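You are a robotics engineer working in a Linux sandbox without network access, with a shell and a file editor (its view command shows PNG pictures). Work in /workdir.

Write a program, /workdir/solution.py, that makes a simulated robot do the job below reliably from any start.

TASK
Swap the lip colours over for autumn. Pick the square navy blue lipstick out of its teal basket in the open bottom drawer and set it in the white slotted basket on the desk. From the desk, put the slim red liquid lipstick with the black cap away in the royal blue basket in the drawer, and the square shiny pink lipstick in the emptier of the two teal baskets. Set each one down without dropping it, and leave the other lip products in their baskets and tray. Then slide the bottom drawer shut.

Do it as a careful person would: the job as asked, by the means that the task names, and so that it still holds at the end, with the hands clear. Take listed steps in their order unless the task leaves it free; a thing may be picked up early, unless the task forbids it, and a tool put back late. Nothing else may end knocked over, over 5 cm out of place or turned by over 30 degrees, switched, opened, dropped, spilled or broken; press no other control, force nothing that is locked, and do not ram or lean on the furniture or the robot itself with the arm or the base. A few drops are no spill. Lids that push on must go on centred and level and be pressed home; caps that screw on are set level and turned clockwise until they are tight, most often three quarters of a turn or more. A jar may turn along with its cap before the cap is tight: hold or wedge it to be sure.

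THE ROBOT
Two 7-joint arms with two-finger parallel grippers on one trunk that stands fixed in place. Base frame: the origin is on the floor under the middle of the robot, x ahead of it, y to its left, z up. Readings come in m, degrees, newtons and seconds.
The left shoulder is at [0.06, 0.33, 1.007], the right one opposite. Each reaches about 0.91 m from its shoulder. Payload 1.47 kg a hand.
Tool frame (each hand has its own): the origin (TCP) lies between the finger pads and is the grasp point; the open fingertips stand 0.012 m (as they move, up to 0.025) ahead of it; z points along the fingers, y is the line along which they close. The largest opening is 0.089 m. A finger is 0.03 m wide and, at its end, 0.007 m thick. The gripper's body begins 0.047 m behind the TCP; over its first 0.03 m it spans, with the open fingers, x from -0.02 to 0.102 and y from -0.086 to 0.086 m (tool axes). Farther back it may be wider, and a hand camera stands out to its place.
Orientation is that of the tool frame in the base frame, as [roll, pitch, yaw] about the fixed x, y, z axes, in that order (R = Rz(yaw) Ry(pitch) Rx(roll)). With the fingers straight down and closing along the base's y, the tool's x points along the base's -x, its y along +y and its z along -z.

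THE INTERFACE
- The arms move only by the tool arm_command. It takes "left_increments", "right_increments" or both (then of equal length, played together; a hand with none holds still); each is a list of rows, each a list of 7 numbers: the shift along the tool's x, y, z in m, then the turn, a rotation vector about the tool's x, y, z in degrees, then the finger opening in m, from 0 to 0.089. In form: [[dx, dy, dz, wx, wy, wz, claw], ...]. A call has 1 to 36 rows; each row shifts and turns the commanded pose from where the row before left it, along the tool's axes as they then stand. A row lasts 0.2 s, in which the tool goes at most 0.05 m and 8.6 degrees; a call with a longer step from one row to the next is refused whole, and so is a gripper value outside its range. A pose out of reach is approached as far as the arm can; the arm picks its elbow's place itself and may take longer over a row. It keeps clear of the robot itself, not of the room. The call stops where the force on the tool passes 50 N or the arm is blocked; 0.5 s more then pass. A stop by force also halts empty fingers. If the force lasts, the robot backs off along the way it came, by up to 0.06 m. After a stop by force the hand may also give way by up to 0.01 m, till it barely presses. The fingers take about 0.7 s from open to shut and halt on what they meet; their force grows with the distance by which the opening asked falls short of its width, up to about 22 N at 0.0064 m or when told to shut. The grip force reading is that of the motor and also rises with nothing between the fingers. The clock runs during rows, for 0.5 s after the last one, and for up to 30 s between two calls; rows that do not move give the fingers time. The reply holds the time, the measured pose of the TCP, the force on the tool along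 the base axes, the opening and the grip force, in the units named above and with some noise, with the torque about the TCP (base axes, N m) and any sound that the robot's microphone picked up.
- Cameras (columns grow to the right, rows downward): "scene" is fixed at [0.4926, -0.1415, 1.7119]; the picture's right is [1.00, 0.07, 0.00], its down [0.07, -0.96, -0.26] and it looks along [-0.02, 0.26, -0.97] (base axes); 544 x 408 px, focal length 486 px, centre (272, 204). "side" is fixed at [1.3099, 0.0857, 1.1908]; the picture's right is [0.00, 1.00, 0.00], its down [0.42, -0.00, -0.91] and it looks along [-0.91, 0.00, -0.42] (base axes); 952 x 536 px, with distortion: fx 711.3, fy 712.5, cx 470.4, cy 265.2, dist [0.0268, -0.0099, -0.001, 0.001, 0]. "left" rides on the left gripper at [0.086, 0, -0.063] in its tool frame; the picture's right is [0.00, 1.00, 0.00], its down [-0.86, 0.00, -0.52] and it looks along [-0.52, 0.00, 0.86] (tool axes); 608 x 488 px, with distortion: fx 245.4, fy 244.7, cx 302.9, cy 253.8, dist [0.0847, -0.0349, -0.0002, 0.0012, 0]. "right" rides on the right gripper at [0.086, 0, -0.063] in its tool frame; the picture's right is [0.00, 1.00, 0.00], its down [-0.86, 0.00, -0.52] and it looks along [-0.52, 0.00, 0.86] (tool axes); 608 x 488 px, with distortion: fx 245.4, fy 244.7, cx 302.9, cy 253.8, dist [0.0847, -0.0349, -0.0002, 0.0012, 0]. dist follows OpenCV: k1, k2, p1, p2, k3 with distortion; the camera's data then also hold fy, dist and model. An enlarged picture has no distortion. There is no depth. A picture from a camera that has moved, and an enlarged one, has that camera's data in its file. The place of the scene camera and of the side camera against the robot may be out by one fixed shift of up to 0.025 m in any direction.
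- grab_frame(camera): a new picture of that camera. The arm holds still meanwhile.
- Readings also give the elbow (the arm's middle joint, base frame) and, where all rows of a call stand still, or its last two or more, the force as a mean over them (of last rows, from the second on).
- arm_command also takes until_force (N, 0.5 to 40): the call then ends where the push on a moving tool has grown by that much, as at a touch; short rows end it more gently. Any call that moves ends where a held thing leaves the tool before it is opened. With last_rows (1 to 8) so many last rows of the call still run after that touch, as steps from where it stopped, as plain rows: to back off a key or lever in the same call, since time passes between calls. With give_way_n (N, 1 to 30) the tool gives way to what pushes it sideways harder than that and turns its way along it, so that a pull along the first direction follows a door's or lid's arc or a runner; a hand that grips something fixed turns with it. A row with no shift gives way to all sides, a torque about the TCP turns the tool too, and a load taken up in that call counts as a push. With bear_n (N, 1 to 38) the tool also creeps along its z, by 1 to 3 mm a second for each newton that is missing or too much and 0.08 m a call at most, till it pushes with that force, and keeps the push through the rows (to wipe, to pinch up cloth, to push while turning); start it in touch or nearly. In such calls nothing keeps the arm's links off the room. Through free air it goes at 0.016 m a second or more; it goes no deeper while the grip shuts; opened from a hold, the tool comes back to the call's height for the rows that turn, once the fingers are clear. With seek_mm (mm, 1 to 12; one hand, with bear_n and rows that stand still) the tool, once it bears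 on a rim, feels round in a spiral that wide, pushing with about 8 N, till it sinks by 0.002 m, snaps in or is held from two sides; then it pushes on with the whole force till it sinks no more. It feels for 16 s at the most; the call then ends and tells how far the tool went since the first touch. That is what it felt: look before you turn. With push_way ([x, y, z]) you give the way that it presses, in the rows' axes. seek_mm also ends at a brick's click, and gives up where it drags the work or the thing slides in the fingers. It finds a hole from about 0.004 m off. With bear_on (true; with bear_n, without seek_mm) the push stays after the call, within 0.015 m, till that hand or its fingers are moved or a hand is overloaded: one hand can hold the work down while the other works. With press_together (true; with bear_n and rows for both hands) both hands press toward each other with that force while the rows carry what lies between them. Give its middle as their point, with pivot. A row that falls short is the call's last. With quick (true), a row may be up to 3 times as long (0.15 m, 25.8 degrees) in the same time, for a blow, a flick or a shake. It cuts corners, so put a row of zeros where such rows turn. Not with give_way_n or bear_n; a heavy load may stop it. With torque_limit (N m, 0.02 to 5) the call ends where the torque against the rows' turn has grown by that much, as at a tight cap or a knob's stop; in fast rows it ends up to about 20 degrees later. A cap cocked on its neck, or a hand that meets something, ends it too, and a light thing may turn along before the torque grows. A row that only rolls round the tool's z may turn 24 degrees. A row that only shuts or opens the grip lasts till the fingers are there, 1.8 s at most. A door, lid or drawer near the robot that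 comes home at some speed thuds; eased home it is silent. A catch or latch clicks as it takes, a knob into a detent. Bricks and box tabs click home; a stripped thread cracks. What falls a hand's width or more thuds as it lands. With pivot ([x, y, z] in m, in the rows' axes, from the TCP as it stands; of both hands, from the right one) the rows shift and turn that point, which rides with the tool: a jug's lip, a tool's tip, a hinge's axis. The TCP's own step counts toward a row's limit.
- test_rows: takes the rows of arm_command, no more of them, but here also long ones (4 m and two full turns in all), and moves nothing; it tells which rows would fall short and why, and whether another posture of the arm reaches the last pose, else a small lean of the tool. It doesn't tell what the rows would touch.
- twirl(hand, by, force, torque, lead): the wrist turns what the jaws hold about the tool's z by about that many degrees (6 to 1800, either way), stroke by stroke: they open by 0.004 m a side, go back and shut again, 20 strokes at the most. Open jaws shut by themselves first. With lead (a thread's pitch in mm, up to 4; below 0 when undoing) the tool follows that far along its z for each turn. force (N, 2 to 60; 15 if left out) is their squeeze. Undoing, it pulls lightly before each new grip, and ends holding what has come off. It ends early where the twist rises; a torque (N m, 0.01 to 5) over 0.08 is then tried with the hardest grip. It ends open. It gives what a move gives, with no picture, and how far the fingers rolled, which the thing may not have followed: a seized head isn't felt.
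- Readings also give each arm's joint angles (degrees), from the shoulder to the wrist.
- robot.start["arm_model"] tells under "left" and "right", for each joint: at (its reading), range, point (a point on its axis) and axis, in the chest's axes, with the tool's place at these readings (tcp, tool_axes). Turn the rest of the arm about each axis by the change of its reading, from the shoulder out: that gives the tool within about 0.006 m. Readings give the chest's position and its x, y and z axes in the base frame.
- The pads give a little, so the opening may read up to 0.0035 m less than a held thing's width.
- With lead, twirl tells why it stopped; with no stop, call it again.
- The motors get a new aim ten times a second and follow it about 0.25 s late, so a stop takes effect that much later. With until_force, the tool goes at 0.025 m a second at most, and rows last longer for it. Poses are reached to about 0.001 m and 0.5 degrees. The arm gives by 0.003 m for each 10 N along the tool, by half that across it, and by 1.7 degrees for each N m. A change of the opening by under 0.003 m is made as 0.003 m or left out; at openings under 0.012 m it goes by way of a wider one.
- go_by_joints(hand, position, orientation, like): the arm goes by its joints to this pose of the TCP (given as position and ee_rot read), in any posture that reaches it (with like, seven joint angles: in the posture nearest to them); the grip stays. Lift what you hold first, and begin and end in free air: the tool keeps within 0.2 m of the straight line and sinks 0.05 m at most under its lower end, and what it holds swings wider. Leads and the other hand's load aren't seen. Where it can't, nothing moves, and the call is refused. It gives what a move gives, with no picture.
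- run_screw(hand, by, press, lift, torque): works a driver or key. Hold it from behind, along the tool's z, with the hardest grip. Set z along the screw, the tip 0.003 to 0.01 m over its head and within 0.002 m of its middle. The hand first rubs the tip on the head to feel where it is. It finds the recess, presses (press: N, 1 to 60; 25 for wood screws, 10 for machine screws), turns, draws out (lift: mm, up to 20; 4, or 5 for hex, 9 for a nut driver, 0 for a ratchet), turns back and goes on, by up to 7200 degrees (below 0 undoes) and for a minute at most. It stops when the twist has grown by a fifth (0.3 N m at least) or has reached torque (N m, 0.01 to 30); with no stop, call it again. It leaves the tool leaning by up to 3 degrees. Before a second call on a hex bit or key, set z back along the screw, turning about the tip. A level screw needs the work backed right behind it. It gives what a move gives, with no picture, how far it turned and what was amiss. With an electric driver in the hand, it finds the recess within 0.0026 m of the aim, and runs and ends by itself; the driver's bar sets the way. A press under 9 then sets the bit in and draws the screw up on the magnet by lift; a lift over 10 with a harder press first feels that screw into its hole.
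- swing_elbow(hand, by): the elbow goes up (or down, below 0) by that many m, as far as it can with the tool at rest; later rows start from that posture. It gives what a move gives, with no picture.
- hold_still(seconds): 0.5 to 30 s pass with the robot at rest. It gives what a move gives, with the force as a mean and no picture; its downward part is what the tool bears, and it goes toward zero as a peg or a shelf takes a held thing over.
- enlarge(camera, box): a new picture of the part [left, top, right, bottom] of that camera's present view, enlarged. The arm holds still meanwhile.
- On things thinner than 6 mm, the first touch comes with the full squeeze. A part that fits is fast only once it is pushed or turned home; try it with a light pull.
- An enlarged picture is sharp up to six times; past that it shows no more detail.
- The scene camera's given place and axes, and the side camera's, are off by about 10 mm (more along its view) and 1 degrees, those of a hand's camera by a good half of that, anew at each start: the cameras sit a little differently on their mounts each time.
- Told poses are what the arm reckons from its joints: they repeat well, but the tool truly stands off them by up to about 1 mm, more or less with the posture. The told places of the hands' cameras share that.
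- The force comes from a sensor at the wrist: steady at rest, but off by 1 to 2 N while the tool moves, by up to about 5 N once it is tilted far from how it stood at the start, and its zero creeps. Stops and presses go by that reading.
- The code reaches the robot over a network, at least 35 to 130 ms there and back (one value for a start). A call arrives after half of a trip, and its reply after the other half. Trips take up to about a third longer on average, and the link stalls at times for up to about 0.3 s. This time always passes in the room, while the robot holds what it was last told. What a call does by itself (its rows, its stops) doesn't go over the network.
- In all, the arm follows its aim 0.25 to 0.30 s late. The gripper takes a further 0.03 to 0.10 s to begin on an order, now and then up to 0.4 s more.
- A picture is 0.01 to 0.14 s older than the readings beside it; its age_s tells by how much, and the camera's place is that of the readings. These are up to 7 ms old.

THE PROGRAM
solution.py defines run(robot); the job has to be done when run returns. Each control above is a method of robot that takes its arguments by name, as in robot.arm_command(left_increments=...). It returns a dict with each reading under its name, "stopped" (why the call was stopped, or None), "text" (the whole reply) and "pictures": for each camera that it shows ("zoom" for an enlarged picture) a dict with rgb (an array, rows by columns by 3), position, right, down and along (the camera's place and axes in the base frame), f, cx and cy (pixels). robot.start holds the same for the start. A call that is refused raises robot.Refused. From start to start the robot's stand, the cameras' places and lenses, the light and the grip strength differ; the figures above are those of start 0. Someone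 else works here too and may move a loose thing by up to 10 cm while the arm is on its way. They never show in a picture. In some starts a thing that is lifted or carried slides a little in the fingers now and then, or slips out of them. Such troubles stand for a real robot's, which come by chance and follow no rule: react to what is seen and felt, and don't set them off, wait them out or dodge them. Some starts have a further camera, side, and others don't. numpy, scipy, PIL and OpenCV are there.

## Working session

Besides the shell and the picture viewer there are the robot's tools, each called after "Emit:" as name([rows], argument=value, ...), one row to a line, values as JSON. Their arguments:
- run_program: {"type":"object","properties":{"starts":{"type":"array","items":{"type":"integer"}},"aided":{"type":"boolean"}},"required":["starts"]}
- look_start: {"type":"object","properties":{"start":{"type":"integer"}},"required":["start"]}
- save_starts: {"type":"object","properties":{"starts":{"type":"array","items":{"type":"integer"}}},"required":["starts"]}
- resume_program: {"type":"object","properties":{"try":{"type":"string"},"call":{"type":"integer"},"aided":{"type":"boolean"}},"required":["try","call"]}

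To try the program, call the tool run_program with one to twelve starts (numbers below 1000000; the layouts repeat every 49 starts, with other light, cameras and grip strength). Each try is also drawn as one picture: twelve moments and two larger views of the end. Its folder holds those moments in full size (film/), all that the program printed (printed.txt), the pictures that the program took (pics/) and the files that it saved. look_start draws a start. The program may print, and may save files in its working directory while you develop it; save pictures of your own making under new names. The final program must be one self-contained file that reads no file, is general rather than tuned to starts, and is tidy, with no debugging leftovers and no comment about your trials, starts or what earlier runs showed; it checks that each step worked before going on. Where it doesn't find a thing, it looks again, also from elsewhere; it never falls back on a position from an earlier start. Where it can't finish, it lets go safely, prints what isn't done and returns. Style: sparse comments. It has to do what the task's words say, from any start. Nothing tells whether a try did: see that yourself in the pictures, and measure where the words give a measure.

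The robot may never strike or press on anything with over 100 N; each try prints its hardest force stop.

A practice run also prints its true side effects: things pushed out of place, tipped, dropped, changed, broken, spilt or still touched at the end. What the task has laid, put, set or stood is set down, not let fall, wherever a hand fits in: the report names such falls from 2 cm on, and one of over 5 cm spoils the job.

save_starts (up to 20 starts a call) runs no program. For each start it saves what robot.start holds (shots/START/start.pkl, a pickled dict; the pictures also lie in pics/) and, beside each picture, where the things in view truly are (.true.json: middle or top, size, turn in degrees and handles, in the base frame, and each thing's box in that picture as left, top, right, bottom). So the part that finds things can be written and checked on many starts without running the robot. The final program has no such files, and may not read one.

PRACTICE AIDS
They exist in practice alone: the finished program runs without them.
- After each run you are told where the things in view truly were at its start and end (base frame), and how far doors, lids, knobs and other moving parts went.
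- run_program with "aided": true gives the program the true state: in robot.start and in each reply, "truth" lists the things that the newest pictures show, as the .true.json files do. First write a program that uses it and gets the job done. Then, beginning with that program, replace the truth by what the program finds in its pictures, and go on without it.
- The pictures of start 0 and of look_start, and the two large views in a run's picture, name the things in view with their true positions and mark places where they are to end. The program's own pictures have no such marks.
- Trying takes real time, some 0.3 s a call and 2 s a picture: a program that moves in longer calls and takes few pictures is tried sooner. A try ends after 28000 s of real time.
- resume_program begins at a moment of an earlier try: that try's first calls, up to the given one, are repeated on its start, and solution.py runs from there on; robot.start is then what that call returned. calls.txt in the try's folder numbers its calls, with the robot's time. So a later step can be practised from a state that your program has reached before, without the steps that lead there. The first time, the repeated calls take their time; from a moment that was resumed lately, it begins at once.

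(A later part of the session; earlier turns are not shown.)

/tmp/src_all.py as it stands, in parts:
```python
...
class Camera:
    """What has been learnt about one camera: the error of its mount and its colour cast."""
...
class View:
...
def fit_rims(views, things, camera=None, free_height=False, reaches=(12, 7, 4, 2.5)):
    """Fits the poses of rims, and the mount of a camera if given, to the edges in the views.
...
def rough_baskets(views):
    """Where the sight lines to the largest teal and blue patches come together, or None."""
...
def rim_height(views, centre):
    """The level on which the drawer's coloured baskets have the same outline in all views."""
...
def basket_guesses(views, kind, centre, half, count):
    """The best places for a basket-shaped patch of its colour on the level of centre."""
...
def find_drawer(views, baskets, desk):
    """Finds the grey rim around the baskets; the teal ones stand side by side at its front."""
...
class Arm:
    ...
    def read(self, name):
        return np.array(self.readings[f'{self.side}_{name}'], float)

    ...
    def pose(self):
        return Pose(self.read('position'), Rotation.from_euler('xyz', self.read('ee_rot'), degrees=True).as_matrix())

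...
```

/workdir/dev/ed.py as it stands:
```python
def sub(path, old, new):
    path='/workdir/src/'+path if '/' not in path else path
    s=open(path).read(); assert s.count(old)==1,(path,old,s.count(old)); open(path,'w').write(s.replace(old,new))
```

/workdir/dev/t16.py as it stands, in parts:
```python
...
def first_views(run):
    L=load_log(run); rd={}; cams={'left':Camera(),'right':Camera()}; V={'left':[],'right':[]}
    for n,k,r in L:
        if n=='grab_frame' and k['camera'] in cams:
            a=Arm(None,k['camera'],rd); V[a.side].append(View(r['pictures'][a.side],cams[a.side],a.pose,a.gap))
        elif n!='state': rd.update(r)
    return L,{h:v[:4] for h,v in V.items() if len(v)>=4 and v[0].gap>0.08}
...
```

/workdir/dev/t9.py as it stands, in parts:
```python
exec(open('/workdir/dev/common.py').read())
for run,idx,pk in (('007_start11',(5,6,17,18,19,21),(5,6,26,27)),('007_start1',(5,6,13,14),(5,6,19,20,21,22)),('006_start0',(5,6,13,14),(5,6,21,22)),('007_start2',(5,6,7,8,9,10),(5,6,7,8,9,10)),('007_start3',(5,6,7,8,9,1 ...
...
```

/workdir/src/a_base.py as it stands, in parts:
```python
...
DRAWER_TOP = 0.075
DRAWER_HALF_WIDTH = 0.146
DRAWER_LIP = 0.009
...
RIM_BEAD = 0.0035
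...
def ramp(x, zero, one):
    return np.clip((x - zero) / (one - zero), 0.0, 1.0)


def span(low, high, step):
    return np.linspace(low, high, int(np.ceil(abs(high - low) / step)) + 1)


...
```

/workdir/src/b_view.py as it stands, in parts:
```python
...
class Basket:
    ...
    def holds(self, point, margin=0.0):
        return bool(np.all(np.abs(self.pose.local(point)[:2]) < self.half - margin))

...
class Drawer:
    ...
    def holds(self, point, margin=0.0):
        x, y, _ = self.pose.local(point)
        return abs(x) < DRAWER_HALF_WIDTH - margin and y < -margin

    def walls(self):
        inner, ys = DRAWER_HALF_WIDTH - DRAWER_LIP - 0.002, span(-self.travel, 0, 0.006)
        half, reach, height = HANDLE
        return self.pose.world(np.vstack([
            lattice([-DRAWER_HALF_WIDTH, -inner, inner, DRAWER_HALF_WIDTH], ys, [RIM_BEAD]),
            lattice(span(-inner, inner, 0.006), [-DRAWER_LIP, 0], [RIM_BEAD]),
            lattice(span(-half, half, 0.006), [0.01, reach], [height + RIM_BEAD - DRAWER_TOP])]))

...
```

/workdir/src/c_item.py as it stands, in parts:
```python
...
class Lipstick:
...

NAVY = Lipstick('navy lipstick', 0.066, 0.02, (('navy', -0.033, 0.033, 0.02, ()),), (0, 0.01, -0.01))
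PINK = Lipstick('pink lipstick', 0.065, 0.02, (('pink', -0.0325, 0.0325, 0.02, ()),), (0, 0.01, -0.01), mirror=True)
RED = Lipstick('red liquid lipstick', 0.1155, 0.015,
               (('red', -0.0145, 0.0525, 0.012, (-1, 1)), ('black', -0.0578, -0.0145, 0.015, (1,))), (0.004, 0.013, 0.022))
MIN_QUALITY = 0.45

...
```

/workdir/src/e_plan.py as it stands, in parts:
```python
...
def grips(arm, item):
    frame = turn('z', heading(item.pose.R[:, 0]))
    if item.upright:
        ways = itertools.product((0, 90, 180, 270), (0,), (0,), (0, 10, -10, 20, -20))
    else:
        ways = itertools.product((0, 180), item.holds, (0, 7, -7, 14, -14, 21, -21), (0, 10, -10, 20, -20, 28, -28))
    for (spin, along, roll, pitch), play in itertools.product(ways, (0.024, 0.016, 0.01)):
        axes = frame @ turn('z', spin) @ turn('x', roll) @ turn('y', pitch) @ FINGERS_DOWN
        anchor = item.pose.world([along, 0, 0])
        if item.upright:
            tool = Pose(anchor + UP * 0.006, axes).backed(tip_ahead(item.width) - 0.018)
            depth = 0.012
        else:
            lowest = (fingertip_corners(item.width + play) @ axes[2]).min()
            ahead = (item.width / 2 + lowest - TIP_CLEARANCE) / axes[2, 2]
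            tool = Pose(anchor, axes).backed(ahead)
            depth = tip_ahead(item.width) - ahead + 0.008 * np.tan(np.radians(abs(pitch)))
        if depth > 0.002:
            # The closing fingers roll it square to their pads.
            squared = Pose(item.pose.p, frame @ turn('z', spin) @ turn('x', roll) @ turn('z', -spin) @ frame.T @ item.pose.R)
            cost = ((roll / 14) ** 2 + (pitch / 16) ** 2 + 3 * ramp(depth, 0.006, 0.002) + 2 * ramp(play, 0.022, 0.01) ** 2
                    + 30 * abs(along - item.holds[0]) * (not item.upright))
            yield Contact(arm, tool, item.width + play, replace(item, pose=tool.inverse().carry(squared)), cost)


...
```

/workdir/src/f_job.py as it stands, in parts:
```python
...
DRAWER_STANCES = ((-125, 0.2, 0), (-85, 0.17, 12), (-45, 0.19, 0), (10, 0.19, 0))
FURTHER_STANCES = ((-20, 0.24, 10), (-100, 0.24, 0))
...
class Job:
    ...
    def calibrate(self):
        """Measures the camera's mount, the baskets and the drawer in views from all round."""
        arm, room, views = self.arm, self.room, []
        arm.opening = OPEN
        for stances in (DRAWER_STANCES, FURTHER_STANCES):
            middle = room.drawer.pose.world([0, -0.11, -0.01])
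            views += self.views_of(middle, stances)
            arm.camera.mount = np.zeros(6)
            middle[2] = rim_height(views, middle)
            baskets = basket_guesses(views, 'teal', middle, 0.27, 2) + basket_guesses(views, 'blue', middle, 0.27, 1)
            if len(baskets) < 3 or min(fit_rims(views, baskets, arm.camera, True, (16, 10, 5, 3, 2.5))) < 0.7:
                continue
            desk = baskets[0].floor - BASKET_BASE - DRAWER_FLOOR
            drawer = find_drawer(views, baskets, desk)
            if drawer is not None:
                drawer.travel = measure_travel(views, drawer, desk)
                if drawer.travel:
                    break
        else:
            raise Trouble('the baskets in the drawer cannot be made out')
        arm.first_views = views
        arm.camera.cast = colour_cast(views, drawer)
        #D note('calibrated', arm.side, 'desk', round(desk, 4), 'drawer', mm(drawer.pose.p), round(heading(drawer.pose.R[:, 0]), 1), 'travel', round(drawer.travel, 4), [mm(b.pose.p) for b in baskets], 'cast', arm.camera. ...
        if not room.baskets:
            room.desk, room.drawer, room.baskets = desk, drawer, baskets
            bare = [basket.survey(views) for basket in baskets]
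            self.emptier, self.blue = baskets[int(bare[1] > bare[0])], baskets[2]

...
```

```bash
cd /workdir/dev && cat > t17.py <<'E'
__name__='x'
exec(open('t16.py').read())
S=[]
for run in ['008_start2','008_start3','008_start4','008_start6','009_start10','009_start12','009_start16','011_start19','011_start21','009_start9']:
    L,VV=first_views(run); t,b=rough_baskets([View(p,Camera()) for p in L[0][2]['pictures'].values()])
    for h,W in VV.items():
        c=t.copy()
        for k in range(3):
            c[2]=rim_height(W,c)
            B=basket_guesses(W,'teal',c,0.27,2)+basket_guesses(W,'blue',c,0.27,1)
            sh=fit_rims(W,B,W[0].camera,True,(16,10,5,3,2.5))
            if min(sh)>0.7: break
        if k: print(run,'rounds',k+1,sh)
        D=np.array(min([(0.6,-0.083),(0.55,-0.183),(0.7,-0.183),(0.6,-0.183),(0.55,-0.233)],key=lambda d:np.hypot(*(B[2].pose.p[:2]-[-.057,-.064]-d)))+(0,))
        S.append((W,B,B[0].floor-0.01,D))
for DRAWER_HALF_WIDTH in (0.142,0.1435,0.145,0.146,0.1475,0.149,0.151):
    R=[]
    for W,B,desk,D in S:
        dr=find_drawer(W,B,desk); R.append([(dr.pose.p-D)[0]*1e3,fit_rims(W,[dr],reaches=(2.5,))[0]*100])
    R=np.array(R); print(DRAWER_HALF_WIDTH,R[:,0].round(),R[:,1].mean().round(),R[:,1].min().round())
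E
python t17.py
```

```text
009_start9 rounds 2 [1. 1. 1.]
0.142 [-4.  6.  6.  6.  5.  6.  5.  6.  5.  7.  5. -5.  6. -4.  6.] 59.0 53.0
0.1435 [5. 4. 3. 2. 1. 4. 4. 2. 1. 2. 3. 2. 4. 3. 4.] 68.0 59.0
0.145 [4. 3. 4. 3. 2. 3. 2. 3. 2. 4. 3. 3. 3. 5. 3.] 82.0 60.0
0.146 [ 5.  2.  0.  4.  3. -1. -2.  4. -1.  4.  1.  4.  2.  5.  2.] 71.0 59.0
0.1475 [ 1.  0.  1.  1.  0.  0. -1.  0.  0.  1. -0.  0.  0.  1. -0.] 84.0 75.0
0.149 [ 2.  1.  3.  2.  1.  1.  0.  2.  2.  2.  1.  1. -0.  3.  1.] 73.0 61.0
0.151 [ 5.  4.  5.  4.  4.  4.  3.  4.  4.  4.  3.  4. -3. -1.  3.] 65.0 60.0
```

```bash
cd /workdir && python - <<'E'
import sys; sys.path.insert(0,'dev')
from ed import sub
sub('a_base.py','DRAWER_HALF_WIDTH = 0.146','DRAWER_HALF_WIDTH = 0.1475')
sub('b_view.py','DRAWER_HALF_WIDTH - DRAWER_LIP - 0.002,','DRAWER_HALF_WIDTH - DRAWER_LIP - RIM_BEAD,')
sub('f_job.py','''        for stances in (DRAWER_STANCES, FURTHER_STANCES):
''','''        # Each fit improves the mount, and with it the guesses of the next round.
        for stances in (DRAWER_STANCES, (), FURTHER_STANCES, ()):
''')
sub('f_job.py','''            arm.camera.mount = np.zeros(6)
''','')
sub('c_item.py',"((('navy'" if False else "0.02, ()),), (0, 0.01, -0.01))\nPINK","0.02, ()),), SQUARE_HOLDS)\nPINK")
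sub('c_item.py',"(0, 0.01, -0.01), mirror=True)","SQUARE_HOLDS, mirror=True)")
sub('c_item.py',"(0.004, 0.013, 0.022))","\n               (0.004, 0.013, 0.022, -0.008, -0.025, 0.035))")
sub('c_item.py',"0.015, (1,))), \n","0.015, (1,))),\n")
sub('c_item.py',"NAVY = Lipstick(","SQUARE_HOLDS = (0, 0.01, -0.01, 0.022, -0.022)\nNAVY = Lipstick(")
sub('e_plan.py',"""        ways = itertools.product((0, 180), item.holds, (0, 7, -7, 14, -14, 21, -21), (0, 10, -10, 20, -20, 28, -28))
""","""        ways = itertools.product((0, 180), item.holds, either_way(7, 14, 21), either_way(10, 20, 28, 40, 52))
""")
sub('e_plan.py',"(0,), (0,), (0, 10, -10, 20, -20))","(0,), (0,), either_way(10, 20, 32))")
sub('e_plan.py',"""                    + 30 * abs(along - item.holds[0]) * (not item.upright))""","""                    + (30 * offset + (offset / 0.014) ** 4) * (not item.upright))""")
sub('e_plan.py',"""            cost = ((roll / 14)""","""            offset = abs(along - item.holds[0])
            cost = ((roll / 14)""")
sub('e_plan.py',"(offset / 0.014) ** 4","4 * ramp(offset, 0.018, 0.022)")
sub('a_base.py',"def span(",'''def either_way(*sizes):
    return [0] + [sign * size for size in sizes for sign in (1, -1)]


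def span(''')
sub('dev/common.py',"""        B=basket_guesses(W,'teal',c,0.27,2)+basket_guesses(W,'blue',c,0.27,1)
        B.sort(key=lambda b:(b.kind!='teal',b.pose.p[0]))
        fit_rims(W,B,cam,True,(16,10,5,3,2.5)); desk=B[0].floor-0.01
""","""        for _ in range(3):
            B=basket_guesses(W,'teal',c,0.27,2)+basket_guesses(W,'blue',c,0.27,1)
            B.sort(key=lambda b:(b.kind!='teal',b.pose.p[0]))
            if min(fit_rims(W,B,cam,True,(16,10,5,3,2.5)))>0.7: break
        desk=B[0].floor-0.01
""")
E
cd dev; (timeout 570 python mc.py desk 30 009_start8 009_start10 > /tmp/a.txt &  timeout 570 python mc.py teal 30 009_start9 009_start10 > /tmp/b.txt; wait); cat /tmp/a.txt /tmp/b.txt
```

```text
   navy [ 46. 319. 730.] -30 NONE None 2.9 s
   red  [ 33. 365. 727.] 101 NONE None 2.6 s
   navy [ 91. 222. 730.] 174 NONE None 3.5 s
   pink [ 26. 228. 730.] 143 NONE None 4.1 s
   pink [ 27. 217. 730.] 135 NONE None 4.2 s
009_start8 {'direct': 25, 'NONE': 5}
   red  [-65. 256. 727.] -152 relay 3.4 7.6 s
   red  [ -3. 223. 727.] -17 NONE None 2.4 s
009_start10 {'direct': 28, 'relay': 1, 'NONE': 1}
   navy [-74. 114. 740.] 180 NONE None 6.4 s
009_start9 {'NONE': 1, 'direct': 29}
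   red  [-44. 104. 738.] 90 NONE None 4.7 s
   navy [-45.  93. 740.] -109 NONE None 7.2 s
   red  [-105.   97.  738.] -88 NONE None 4.9 s
   navy [-64. 123. 740.] -16 NONE None 5.3 s
   navy [-65. 126. 740.] -174 NONE None 4.1 s
009_start10 {'NONE': 5, 'direct': 25}
```

```bash
cd /workdir && ls && wc -l src/* && cat dev/build.py && cat src/a_base.py src/b_view.py
```

```text
dev
pics
runs
shots
solution.py
src
start0
  194 src/a_base.py
  402 src/b_view.py
  154 src/c_item.py
  132 src/d_arm.py
  274 src/e_plan.py
  355 src/f_job.py
 1511 total
import sys,glob,re
src=''.join(open(p).read() for p in sorted(glob.glob('/workdir/src/*.py')))
if 'final' in sys.argv:
    src=''.join(l for l in src.splitlines(True) if not l.lstrip().startswith('#D '))
else:
    src=re.sub(r'(?m)^(\s*)#D ',r'\1',src)+open('/workdir/dev/devtail.py').read().replace('__FAULTS__',next((a[7:] for a in sys.argv if a.startswith('faults=')),'0'))
compile(src,'solution.py','exec')
open('/workdir/solution.py','w').write(src)
print(len(src.splitlines()),'lines')
"""Swap three lipsticks between the desk and the open drawer, then slide the drawer shut.

Everything is located with the hand cameras, whose mounts are first calibrated on the basket
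rims and the fingers. Grips and set-downs are chosen for reach and clearance, and end by touch.
"""
import copy
import itertools
from dataclasses import dataclass, field, replace
from functools import cached_property, partial

import cv2
import numpy as np
from scipy import ndimage
from scipy.optimize import least_squares, minimize
from scipy.spatial import cKDTree
from scipy.spatial.transform import Rotation

UP = np.array([0.0, 0.0, 1.0])
FINGERS_DOWN = np.diag([1.0, -1.0, -1.0])
CORNERS = np.array(list(itertools.product((-1.0, 1.0), repeat=3)))
OPEN = 0.089

# Sizes of the things, in metres.
RIM_HALF = {'teal': (0.0625, 0.0795), 'blue': (0.0595, 0.0785), 'white': (0.0625, 0.0795)}
BASKET_DEPTH = 0.0535
BASKET_TAPER = 0.0115
BASKET_BASE = 0.002
LAYER = 0.018  # of lip products lying in a basket
DRAWER_FLOOR = 0.008
DRAWER_TOP = 0.075
DRAWER_HALF_WIDTH = 0.1475
DRAWER_LIP = 0.009
FRONT_SETBACK = 0.014  # of the drawer's face behind its rim
RIM_BEAD = 0.0035
DRAWER_PITCH = 0.096
HANDLE = (0.047, 0.027, 0.042)  # half width, reach beyond the rim, height over the desk
CABINET = (0.165, 0.40, 0.315)  # half width, depth, height with what lies on it
RAIL_HEIGHT = 0.087
RAIL_SETBACK = 0.010

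WOOD_WARMTH = 0.34  # log(R/B) of the desk


class Trouble(Exception):
    """A step did not work out."""


class Slipped(Trouble):
    """The fingers have lost what they held."""


def rotation(vector):
    return cv2.Rodrigues(np.array(vector, float))[0]


def turn(axis, degrees):
    return rotation(np.eye(3)['xyz'.index(axis)] * np.radians(degrees))


def unit(v):
    return v / np.maximum(np.linalg.norm(v, axis=-1, keepdims=True), 1e-9)


def wrap(degrees):
    return (degrees + 180.0) % 360.0 - 180.0


def heading(v):
    return np.degrees(np.arctan2(v[1], v[0]))


def ramp(x, zero, one):
    return np.clip((x - zero) / (one - zero), 0.0, 1.0)


def either_way(*sizes):
    return [0] + [sign * size for size in sizes for sign in (1, -1)]


def span(low, high, step):
    return np.linspace(low, high, int(np.ceil(abs(high - low) / step)) + 1)


def lattice(xs, ys, zs):
    return np.stack(np.meshgrid(xs, ys, zs, indexing='ij'), -1).reshape(-1, 3)


def level_grid(centre, half, step):
    """A level grid of points around centre; rows run along y and columns along x."""
    ticks = np.arange(-round(half / step), round(half / step) + 1) * step
    x, y = np.meshgrid(ticks, ticks)
    return centre + np.stack([x, y, np.zeros_like(x)], -1)


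def box_distance(points, centre, half):
    d = np.abs(points - centre) - half
    return np.linalg.norm(np.maximum(d, 0), axis=-1) + np.minimum(d.max(-1), 0)


def segment_distance(points, a, b):
    a, b = np.asarray(a), np.asarray(b)
    t = np.clip((points - a) @ (b - a) / ((b - a) @ (b - a)), 0, 1)
    return np.linalg.norm(points - a - t[:, None] * (b - a), axis=1)


@dataclass
class Pose:
    p: np.ndarray
    R: np.ndarray

    def world(self, points):
        return np.asarray(points) @ self.R.T + self.p

    def local(self, points):
        return (np.asarray(points) - self.p) @ self.R

    def shifted(self, by):
        return Pose(self.p + by, self.R)

    def backed(self, distance):
        return self.shifted(-distance * self.R[:, 2])

    def carry(self, inner):
        return Pose(self.world(inner.p), self.R @ inner.R)

    def inverse(self):
        return Pose(-self.p @ self.R, self.R.T)

    def near(self, other, distance, degrees):
        angle = np.degrees(np.linalg.norm(cv2.Rodrigues(self.R.T @ other.R)[0]))
        return np.linalg.norm(self.p - other.p) < distance and angle < degrees


# ---------------------------------------------------------------- the gripper's shape

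HAND_BOXES = np.array([
    [[0.000, 0.0, -0.067], [0.028, 0.052, 0.020]],
    [[0.000, 0.0, -0.120], [0.037, 0.052, 0.035]],
    [[-0.040, 0.0, -0.098], [0.015, 0.019, 0.024]],
    [[0.087, 0.0, -0.064], [0.016, 0.022, 0.017]],
    [[0.055, 0.0, -0.090], [0.025, 0.008, 0.022]]])
HAND_CORNERS = (HAND_BOXES[:, None, 0] + CORNERS * HAND_BOXES[:, None, 1]).reshape(-1, 3)


def knuckle_angle(gap):
    return np.arcsin((gap / 2 - 0.009) / 0.055)


def tip_ahead(gap):
    return 0.055 * np.cos(knuckle_angle(gap)) - 0.0305


def fingertip_corners(gap):
    return lattice([-0.015, 0.015], [-gap / 2 - 0.007, gap / 2 + 0.007], [tip_ahead(gap)])


def finger_links(gap):
    """One finger as bars in the tool's yz plane: start, end, radius, half width along x."""
    pad, tip, angle = gap / 2, tip_ahead(gap), knuckle_angle(gap) + 0.44
    elbow = (0.035 + 0.0506 * np.sin(angle), -0.091 + 0.0506 * np.cos(angle))
    return [((pad + 0.0035, tip - 0.002), (pad + 0.0035, tip - 0.040), 0.0035, 0.015),
            ((pad + 0.0080, tip - 0.015), (pad + 0.0085, tip - 0.040), 0.0050, 0.015),
            ((pad + 0.0110, tip - 0.046), (pad + 0.0260, tip - 0.061), 0.0060, 0.017),
            ((pad + 0.0260, tip - 0.061), elbow, 0.0050, 0.008),
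            (elbow, (0.035, -0.091), 0.0050, 0.008)]


def hand_distance(points, gap):
    """Distance from points in the tool frame to the gripper and wrist."""
    side = np.c_[np.abs(points[:, 1]), points[:, 2]]
    parts = [box_distance(points, centre, half) for centre, half in HAND_BOXES]
    parts.append(segment_distance(points, (0, 0, -0.185), (0, 0, -0.26)) - 0.052)
    for a, b, radius, half in finger_links(gap):
        across, along = segment_distance(side, a, b) - radius, np.abs(points[:, 0]) - half
        parts.append(np.hypot(np.maximum(across, 0), np.maximum(along, 0))
                     + np.minimum(np.maximum(across, along), 0))
    return np.min(parts, axis=0)


def finger_edges(gap):
    """Points on the fingers' outline in the hand camera, with outward normals and tangents."""
    pad, tip, rows = gap / 2, tip_ahead(gap), []
    for s in (1, -1):
        rows += [([0.015, s * (pad + 0.0075), tip + z], [0, s, 0], [0, 0, 1])
                 for z in np.linspace(-0.0095, -0.0035, 4)]
        rows += [([x, s * pad, tip - 0.0012], [0, 0, 1], [1, 0, 0])
                 for x in np.linspace(-0.009, 0.009, 7)]
        rows += [([-0.0144, s * pad, tip + z], [-1, 0, 0], [0, 0, 1])
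                 for z in np.linspace(-0.0295, -0.0055, 7)]
        rows += [([0.0133, s * (pad + y), tip + 0.0005], [1, 0, 0], [0, 1, 0])
                 for y in np.linspace(0.003, 0.005, 3)]
    return np.array(rows, float).transpose(1, 0, 2)


# ---------------------------------------------------------------- pictures

# Likelihoods from a = log(R/G) and b = log(B/G), both relative to grey, and log brightness v.
COLOURS = {
    'teal': lambda a, b, v: ramp(a, -0.36, -0.66) * ramp(b, 0.09, 0.22) * ramp(b, 0.58, 0.48),
    'blue': lambda a, b, v: ramp(a, -0.46, -0.76) * ramp(b, 0.48, 0.58),
    'white': lambda a, b, v: ramp(a - b, 0.26, 0.08) * ramp(abs(a + b), 0.14, 0.07) * ramp(v, 4.4, 4.8),
    'navy': lambda a, b, v: np.maximum(ramp(b, 0.28, 0.44) * ramp(a + b, -0.3, 0.1),
                                       ramp(b, 0.21, 0.36) * ramp(v, 3.55, 3.15) * ramp(a, -1.46, -1.06)),
    'red': lambda a, b, v: ramp(a, 0.3, 0.5) * ramp(b, -0.14, -0.04),
    'black': lambda a, b, v: ramp(v, 4.8, 4.45) * ramp(a, 0.22, 0.1) * ramp(a, -0.56, -0.26) * ramp(b, 0.31, 0.16),
    'pink': lambda a, b, v: np.maximum(ramp(a + b, 0.06, 0.17) * ramp(a, 1.09, 0.74) * ramp(a, -0.16, -0.01)
                                       * ramp(v, 4.0, 4.3), 0.7 * ramp(v, 5.45, 5.54) * ramp(a + b, -0.02, 0.04)),
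    'glint': lambda a, b, v: ramp(a, -0.35, -0.15) * ramp(a, 0.9, 0.6) * ramp(b, -0.25, -0.12) * ramp(v, 3.9, 4.2),
}


class Camera:
    """What has been learnt about one camera: the error of its mount and its colour cast."""

    def __init__(self):
        self.mount = np.zeros(6)
        self.cast = np.zeros(2)


class View:
    def __init__(self, picture, camera, tool=None, gap=OPEN):
        self.rgb = np.asarray(picture['rgb'], np.float32)
        self.camera, self.tool, self.gap = camera, tool, gap
        axes = np.array([picture['right'], picture['down'], picture['along']], float).T
        self.told = Pose(np.array(picture['position'], float), Rotation.from_matrix(axes).as_matrix())
        self.focal = np.array([picture['f'], picture.get('fy', picture['f'])])
        self.centre = np.array([picture['cx'], picture['cy']]) - 0.5
        self.dist = np.array(picture.get('dist', np.zeros(5)), float)
        self.likelihoods, self.counted = {}, 1.0
        self.set_mount(camera.mount)

    def set_mount(self, mount):
        self.pose = self.told.carry(Pose(mount[:3], rotation(mount[3:])))

    def project(self, points):
        q = self.pose.local(points)
        depth = np.maximum(q[..., 2], 1e-3)
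        x, y = np.clip(q[..., 0] / depth, -9, 9), np.clip(q[..., 1] / depth, -9, 9)
        r2 = np.minimum(x * x + y * y, 2.9)
        k1, k2, p1, p2, k3 = self.dist
        gain = 1 + r2 * (k1 + r2 * (k2 + r2 * k3))
        return np.stack([x * gain + 2 * p1 * x * y + p2 * (r2 + 2 * x * x),
                         y * gain + p1 * (r2 + 2 * y * y) + 2 * p2 * x * y], -1) * self.focal + self.centre

    def rays(self, pixels):
        matrix = np.array([[self.focal[0], 0, self.centre[0]], [0, self.focal[1], self.centre[1]], [0, 0, 1]])
        flat = cv2.undistortPoints(np.array(pixels, float).reshape(-1, 1, 2), matrix, self.dist)[:, 0]
        return unit(np.c_[flat, np.ones(len(flat))]) @ self.pose.R.T

    def on_level(self, pixels, z):
        rays = self.rays(pixels)
        return self.pose.p + rays * (z - self.pose.p[2]) / np.minimum(rays[:, 2:], -0.05)

    def sample(self, image, points):
        return read_pixels(image, self.project(points))

    @cached_property
    def logs(self):
        r, g, b = np.log(cv2.GaussianBlur(self.rgb, (0, 0), 0.7) + 4).transpose(2, 0, 1)
        return r - g, b - g, (r + g + b) / 3

    @cached_property
    def open_view(self):
        """1 where the gripper does not hide the room."""
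        mask = np.ones(self.rgb.shape[:2], np.uint8)
        if self.tool is not None:
            for (a, b, radius, half), s in itertools.product(finger_links(self.gap)[:4], (1, -1)):
                ends = np.array([[0, s * y, z] for y, z in (a, b)])[:, None]
                box = (ends + CORNERS * [half + 0.001, radius + 0.001, radius]).reshape(-1, 3)
                outline = cv2.convexHull(self.project(self.tool.world(box)).round().astype(np.int32))
                cv2.fillConvexPoly(mask, outline, 0)
            mask[int(0.9 * len(mask)):] = 0
        return mask.astype(np.float32)

    def colour(self, name):
        key = (name, *self.camera.cast)
        if key not in self.likelihoods:
            a, b, value = self.logs
            found = COLOURS[name](a - self.camera.cast[0], b - self.camera.cast[1], value)
            self.likelihoods[key] = (found * self.open_view * self.counted).astype(np.float32)
        return self.likelihoods[key]

    def since(self, before, level, keep=None):
        """This view with colour only where it differs from an earlier one, and over the points keep."""
        rows, columns = self.rgb.shape[:2]
        pixels = lattice(np.arange(rows), np.arange(columns), [0])[:, 1::-1]
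        at = before.project(self.on_level(pixels, level)).reshape(rows, columns, 2)
        change, near = 0, np.ones((3, 3))
        for new, old, weight in zip(self.logs, before.logs, (1.0, 1.0, 0.6)):
            old = read_pixels(old, at)
            old += np.median(new - old)
            change += weight * np.maximum(np.maximum(new - cv2.dilate(old, near), cv2.erode(old, near) - new), 0)
        changed = cv2.morphologyEx(ramp(change, 0.07, 0.16), cv2.MORPH_OPEN, near)
        view = copy.copy(self)
        view.likelihoods, view.counted = {}, cv2.dilate(changed, near)
        if keep is not None:
            cv2.fillConvexPoly(view.counted, cv2.convexHull(self.project(keep).round().astype(np.int32)), 1.0)
        return view

    def contrast(self, name):
        """An image that falls steeply across the outer edge of a thing of that kind."""
        r, g, b = self.rgb.transpose(2, 0, 1)
        if name == 'finger':
            return -60 * np.log((r + g + b) / 3 + 20)
        if name in ('white', 'grey'):
            return 2 * (b - r * float(np.exp(self.camera.cast[1] - self.camera.cast[0] - WOOD_WARMTH)))
        return g - r if name == 'teal' else b - g


def read_pixels(image, pixels):
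    at = np.atleast_3d(pixels if pixels.ndim == 3 else pixels[None]).astype(np.float32)
    values = cv2.remap(image, at[..., 0], at[..., 1], cv2.INTER_LINEAR)
    return values if pixels.ndim == 3 else values[0]


def seek_edges(view, image, points, normals, tangents, reach):
    """Finds the steepest outward fall of image within reach pixels of each model edge point."""
    at = view.project(points)
    along = unit(view.project(points + 1e-3 * tangents) - at)
    out = along[:, ::-1] * [1, -1]
    out *= np.sign(((view.project(points + 1e-3 * normals) - at) * out).sum(1, keepdims=True))
    steps = np.arange(-reach - 1, reach + 1.01, 0.25)
    lines = at[:, None] + steps[:, None] * out[:, None]
    profile = np.mean([read_pixels(image, lines + k * along[:, None]) for k in (-1, 0, 1)], axis=0)
    fall, steps = profile[:, :-8] - profile[:, 8:], steps[4:-4]
    best = (fall * (1 - 0.3 * (steps / reach) ** 2)).argmax(1)
    peak = fall[np.arange(len(fall)), best]
    weight = np.maximum(fall - 0.6 * peak[:, None], 0) * (np.abs(steps - steps[best][:, None]) < 1.6)
    offset = weight @ steps / np.maximum(weight.sum(1), 1e-6)
    return at + offset[:, None] * out, out, peak > 10


# ---------------------------------------------------------------- baskets and drawer

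@dataclass(eq=False)
class Basket:
    kind: str
    pose: Pose  # middle of the rim; y runs along the long side
    contents: np.ndarray = field(default_factory=lambda: np.zeros((0, 3)))  # in its own frame

    @property
    def half(self):
        return np.array(RIM_HALF[self.kind])

    @property
    def floor(self):
        return self.pose.p[2] - BASKET_DEPTH

    @property
    def levels(self):
        return [self.floor, self.floor + LAYER]

    def holds(self, point, margin=0.0):
        return bool(np.all(np.abs(self.pose.local(point)[:2]) < self.half - margin))

    def outline(self):
        points, normals = [], []
        for k in range(4):
            out, along = self.half if k % 2 == 0 else self.half[::-1]
            side = turn('z', 90 * k)
            points += [side @ [out, t * (along - 0.018), 0] for t in np.linspace(-1, 1, 10)]
            normals += [side[:, 0]] * 10
        return np.array(points), np.array(normals)

    def walls(self):
        rings = []
        for depth in span(0, BASKET_DEPTH, 0.005):
            x, y = self.half - 0.002 - BASKET_TAPER * depth / BASKET_DEPTH
            ring = np.vstack([lattice([-x, x], span(-y, y, 0.005), [-depth]),
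                              lattice(span(-x, x, 0.005), [-y, y], [-depth])])
            core = np.clip(ring, [0.011 - x, 0.011 - y, -1], [x - 0.011, y - 0.011, 1])
            rings.append(core + 0.011 * unit(ring - core))
        return self.pose.world(np.vstack(rings))

    def survey(self, views):
        """Notes the parts of the floor that lie covered; returns the share that is bare."""
        x, y = self.half - BASKET_TAPER - 0.006
        cells = lattice(span(-x, x, 0.004), span(-y, y, 0.004), [0.006 - BASKET_DEPTH])
        points, bare, seen = self.pose.world(cells), 0, 0
        for view in views:
            eye = self.pose.local(view.pose.p)
            entry = cells + (eye - cells) * cells[:, 2:] / (cells[:, 2:] - eye[2])
            inside = np.all(np.abs(entry[:, :2]) < self.half - 0.005, axis=1)
            seen += inside * view.sample(view.open_view, points)
            bare += inside * view.sample(view.colour(self.kind), points)
        covered = bare < 0.4 * seen
        self.contents = cells[covered] + UP * (LAYER - 0.006)
        return 1 - covered.sum() / max((seen > 0).sum(), 1)


@dataclass(eq=False)
class Drawer:
    pose: Pose  # middle of the front rim's outer edge; y points out of the cabinet
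    travel: float = 0.0
    kind = 'grey'

    def outline(self):
        front = lattice(span(-0.12, 0.12, 0.01), [0], [0])
        sides = lattice([-DRAWER_HALF_WIDTH, DRAWER_HALF_WIDTH], span(-0.26, -0.03, 0.012), [0])
        normals = np.vstack([np.tile([0, 1.0, 0], (len(front), 1)), unit(sides * [1, 0, 0])])
        return np.vstack([front, sides]), normals

    def holds(self, point, margin=0.0):
        x, y, _ = self.pose.local(point)
        return abs(x) < DRAWER_HALF_WIDTH - margin and y < -margin

    def walls(self):
        inner, ys = DRAWER_HALF_WIDTH - DRAWER_LIP - RIM_BEAD, span(-self.travel, 0, 0.006)
        half, reach, height = HANDLE
        return self.pose.world(np.vstack([
            lattice([-DRAWER_HALF_WIDTH, -inner, inner, DRAWER_HALF_WIDTH], ys, [RIM_BEAD]),
            lattice(span(-inner, inner, 0.006), [-DRAWER_LIP, 0], [RIM_BEAD]),
            lattice(span(-half, half, 0.006), [0.01, reach], [height + RIM_BEAD - DRAWER_TOP])]))

    def cabinet(self, margin=0.008):
        """Points a margin outside the cabinet and the handles of its other drawers."""
        half, depth, height = np.array(CABINET) + margin
        grip, reach, level = HANDLE
        back = span(-depth, margin, 0.025)
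        points = np.vstack([
            lattice(span(-half, half, 0.015), [margin], span(RAIL_HEIGHT + margin, height, 0.015)),
            lattice([-half, half], back, span(0, height, 0.025)),
            lattice(span(-half, half, 0.025), back, [height]),
            lattice(span(-grip - margin, grip + margin, 0.008), [reach + margin],
                    [level + k * DRAWER_PITCH + dz for k in (1, 2) for dz in (-margin, margin)])])
        return self.pose.world(points - [0, self.travel, DRAWER_TOP - RIM_BEAD])


def fit_rims(views, things, camera=None, free_height=False, reaches=(12, 7, 4, 2.5)):
    """Fits the poses of rims, and the mount of a camera if given, to the edges in the views.

    Returns for each thing the share of its visible rim that was matched."""
    outlines = [thing.outline() for thing in things]
    starts = [thing.pose for thing in things]
    shared = 6 * (camera is not None) + free_height
    x = np.zeros(shared + 3 * len(things))
    if camera is not None:
        x[:6] = camera.mount

    def apply(values):
        if camera is not None:
            for view in views:
                view.set_mount(values[:6])
        rise = values[shared - 1] if free_height else 0.0
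        return [Pose(start.p + [dx, dy, rise], turn('z', np.degrees(spin)) @ start.R)
                for start, (dx, dy, spin) in zip(starts, values[shared:].reshape(-1, 3))]

    def misses(values):
        poses = apply(values)
        return [weight * ((view.project((view.tool if k is None else poses[k]).world(model)) - at) * out).sum(1)
                for view, k, model, at, out, weight in matches]

    for reach in reaches:
        poses, matches, visible = apply(x), [], np.zeros(len(things))
        for view in views:
            for k, (thing, pose, (model, normals)) in enumerate(zip(things, poses, outlines)):
                points, normals = pose.world(model), normals @ pose.R.T
                at, out, found = seek_edges(view, view.contrast(thing.kind), points, normals,
                                            np.cross(UP, normals), reach)
                sight = view.pose.p - points
                shown = ((sight * normals).sum(1) < 0.18 * sight[:, 2]) & (read_pixels(view.open_view, at + 3 * out) > 0.99)
                visible[k] += shown.sum()
                matches.append((view, k, model[shown & found], at[shown & found], out[shown & found], 1.0))
            if camera is not None:
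                model, normals, tangents = finger_edges(view.gap)
                at, out, found = seek_edges(view, view.contrast('finger'), view.tool.world(model),
                                            normals @ view.tool.R.T, tangents @ view.tool.R.T, 1.7 * reach)
                matches.append((view, None, model[found], at[found], out[found], 0.5))
        spread = np.full(len(x), 0.05)
        if camera is not None:
            spread[:6] = [0.006] * 3 + [0.012] * 3
        x = least_squares(lambda values: np.r_[np.concatenate(misses(values)) * 5 / reach, values / spread],
                          x, loss='cauchy', x_scale=0.001, max_nfev=12).x
    matched = np.zeros(len(things))
    for match, miss in zip(matches, misses(x)):
        if match[1] is not None:
            matched[match[1]] += (np.abs(miss) < 1.0).sum()
    for thing, pose in zip(things, apply(x)):
        thing.pose = pose
    if camera is not None:
        camera.mount = x[:6]
    return matched / np.maximum(visible, 20)


def filled_mask(view, kinds, grid):
    mask = view.sample(sum(view.colour(kind) for kind in kinds), grid) > 0.5
    return ndimage.binary_fill_holes(mask)


def rough_baskets(views):
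    """Where the sight lines to the largest teal and blue patches come together, or None."""
    sightings = {'teal': [], 'blue': []}
    for view, kind in itertools.product(views, sightings):
        mask = cv2.morphologyEx((view.colour(kind) > 0.5).astype(np.uint8), cv2.MORPH_CLOSE, np.ones((9, 9)))
        _, _, stats, centres = cv2.connectedComponentsWithStats(mask)
        areas = stats[1:, cv2.CC_STAT_AREA]
        if areas.max(initial=0) > 600:
            sightings[kind].append((view, centres[1 + areas.argmax()]))
    if len(sightings['teal']) < 2 or not sightings['blue']:
        return None

    def meeting(z):
        groups = [np.vstack([view.on_level(pixel, z) for view, pixel in seen]) for seen in sightings.values()]
        middles = [np.median(group, axis=0) for group in groups]
        misses = np.concatenate([np.linalg.norm(group - middle, axis=1) for group, middle in zip(groups, middles)])
        return np.minimum(misses, 0.08).mean(), middles

    miss, (teal, blue) = min(map(meeting, np.arange(0.55, 0.95, 0.005)), key=lambda found: found[0])
    return (teal, blue) if miss < 0.045 and 0.08 < np.linalg.norm(teal - blue) < 0.25 else None


def rim_height(views, centre):
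    """The level on which the drawer's coloured baskets have the same outline in all views."""
    def agreement(z):
        grid = level_grid(np.r_[centre[:2], z], 0.22, 0.003)
        masks = [filled_mask(view, ('teal', 'blue'), grid) for view in views]
        seen = [view.sample(view.open_view, grid) > 0.99 for view in views]
        pairs = list(itertools.combinations(range(len(views)), 2))
        both = sum((masks[i] & masks[j]).sum() for i, j in pairs)
        either = sum(((masks[i] | masks[j]) & seen[i] & seen[j]).sum() for i, j in pairs)
        return both / max(either, 1)

    return max(centre[2] + np.arange(-0.06, 0.1, 0.005), key=agreement)


def basket_guesses(views, kind, centre, half, count):
    """The best places for a basket-shaped patch of its colour on the level of centre."""
    step = 0.003
    grid = level_grid(centre, half, step)
    seen = sum(view.sample(view.open_view, grid) for view in views)
    image = sum(filled_mask(view, (kind,), grid) for view in views) / np.maximum(seen, 1)
    image = image.astype(np.float32)
    patch, angles, scores = level_grid(np.zeros(3), 0.115, step), np.arange(0, 180, 4.0), []
    for angle in angles:
        d = box_distance((patch @ turn('z', angle))[..., :2], 0, np.array(RIM_HALF[kind]) - 0.012) - 0.012
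        inner, band, around = d < 0, (d < 0) & (d > -0.01), (d > 0) & (d < 0.01)
        kernel = 0.5 * inner / inner.sum() + 0.5 * band / band.sum() - 0.7 * around / around.sum()
        scores.append(cv2.filter2D(image, -1, kernel.astype(np.float32), borderType=cv2.BORDER_CONSTANT))
    scores, guesses = np.array(scores), []
    for _ in range(count):
        k, row, column = np.unravel_index(scores.argmax(), scores.shape)
        if scores[k, row, column] < 0.25:
            break
        guesses.append(Basket(kind, Pose(grid[row, column], turn('z', angles[k]))))
        scores[:, np.linalg.norm(grid - grid[row, column], axis=-1) < 0.11] = -1
    return guesses


def best_basket(views, guesses, near=None):
    """Fits the guesses; returns the one whose rim matches best, or the match nearest to a point."""
    matches = [(fit_rims(views, [guess])[0], guess) for guess in guesses]
    matches = [(-share if near is None else np.linalg.norm(guess.pose.p - near), guess)
               for share, guess in matches if share > 0.75]
    return min(matches, key=lambda match: match[0], default=(0, None))[1]


def find_drawer(views, baskets, desk):
    """Finds the grey rim around the baskets; the teal ones stand side by side at its front."""
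    teal = [basket.pose.p for basket in baskets if basket.kind == 'teal']
    blue = next(basket.pose.p for basket in baskets if basket.kind == 'blue')
    middle, across = np.mean(teal, axis=0), unit(teal[0] - teal[1])
    if np.cross(UP, across) @ (middle - blue) < 0:
        across = -across
    frame = Pose(np.r_[middle[:2], desk + DRAWER_TOP - RIM_BEAD], turn('z', heading(across)))
    guesses = [Drawer(Pose(frame.world([dx, dy, 0]), frame.R)) for dx in (-0.012, 0.012) for dy in (0.095, 0.12)]
    shares = [fit_rims(views, [guess])[0] for guess in guesses]
    return guesses[int(np.argmax(shares))] if max(shares) > 0.4 else None


def colour_cast(views, drawer):
    """The colour in which the camera shows the drawer's grey rim."""
    points, normals = drawer.outline()
    rim = drawer.pose.world(points - 0.004 * normals + UP * RIM_BEAD)
    return np.median(np.vstack([np.c_[view.sample(view.logs[0], rim), view.sample(view.logs[1], rim)]
                                [view.sample(view.open_view, rim) > 0.99] for view in views]), axis=0)


def measure_travel(views, drawer, desk):
    """How far the drawer stands out: up to the first bright rail that crosses its whole width."""
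    ys = np.arange(-0.18, -0.42, -0.001)
    grid = lattice(span(-0.125, 0.125, 0.005), ys, [desk + RAIL_HEIGHT - drawer.pose.p[2]])
    grid = drawer.pose.world(grid).reshape(-1, len(ys), 3)
    found = []
    for view in views:
        seen = view.sample(view.open_view, grid) > 0.99
        value = np.where(seen, view.sample(view.logs[2], grid), np.nan)
        rise = value[:, 4:] - value[:, :-4]
        count = np.isfinite(rise).sum(0)
        score = np.minimum(np.nan_to_num(rise), 0.5).sum(0) / np.maximum(count, 1) * (count > 20)
        strong = np.flatnonzero(score > 0.35)
        if len(strong):
            edge = strong[strong < strong[0] + 6]
            found.append(-ys[2:-2][edge].mean() - RAIL_SETBACK)
    return float(np.median(found)) if found else None
```

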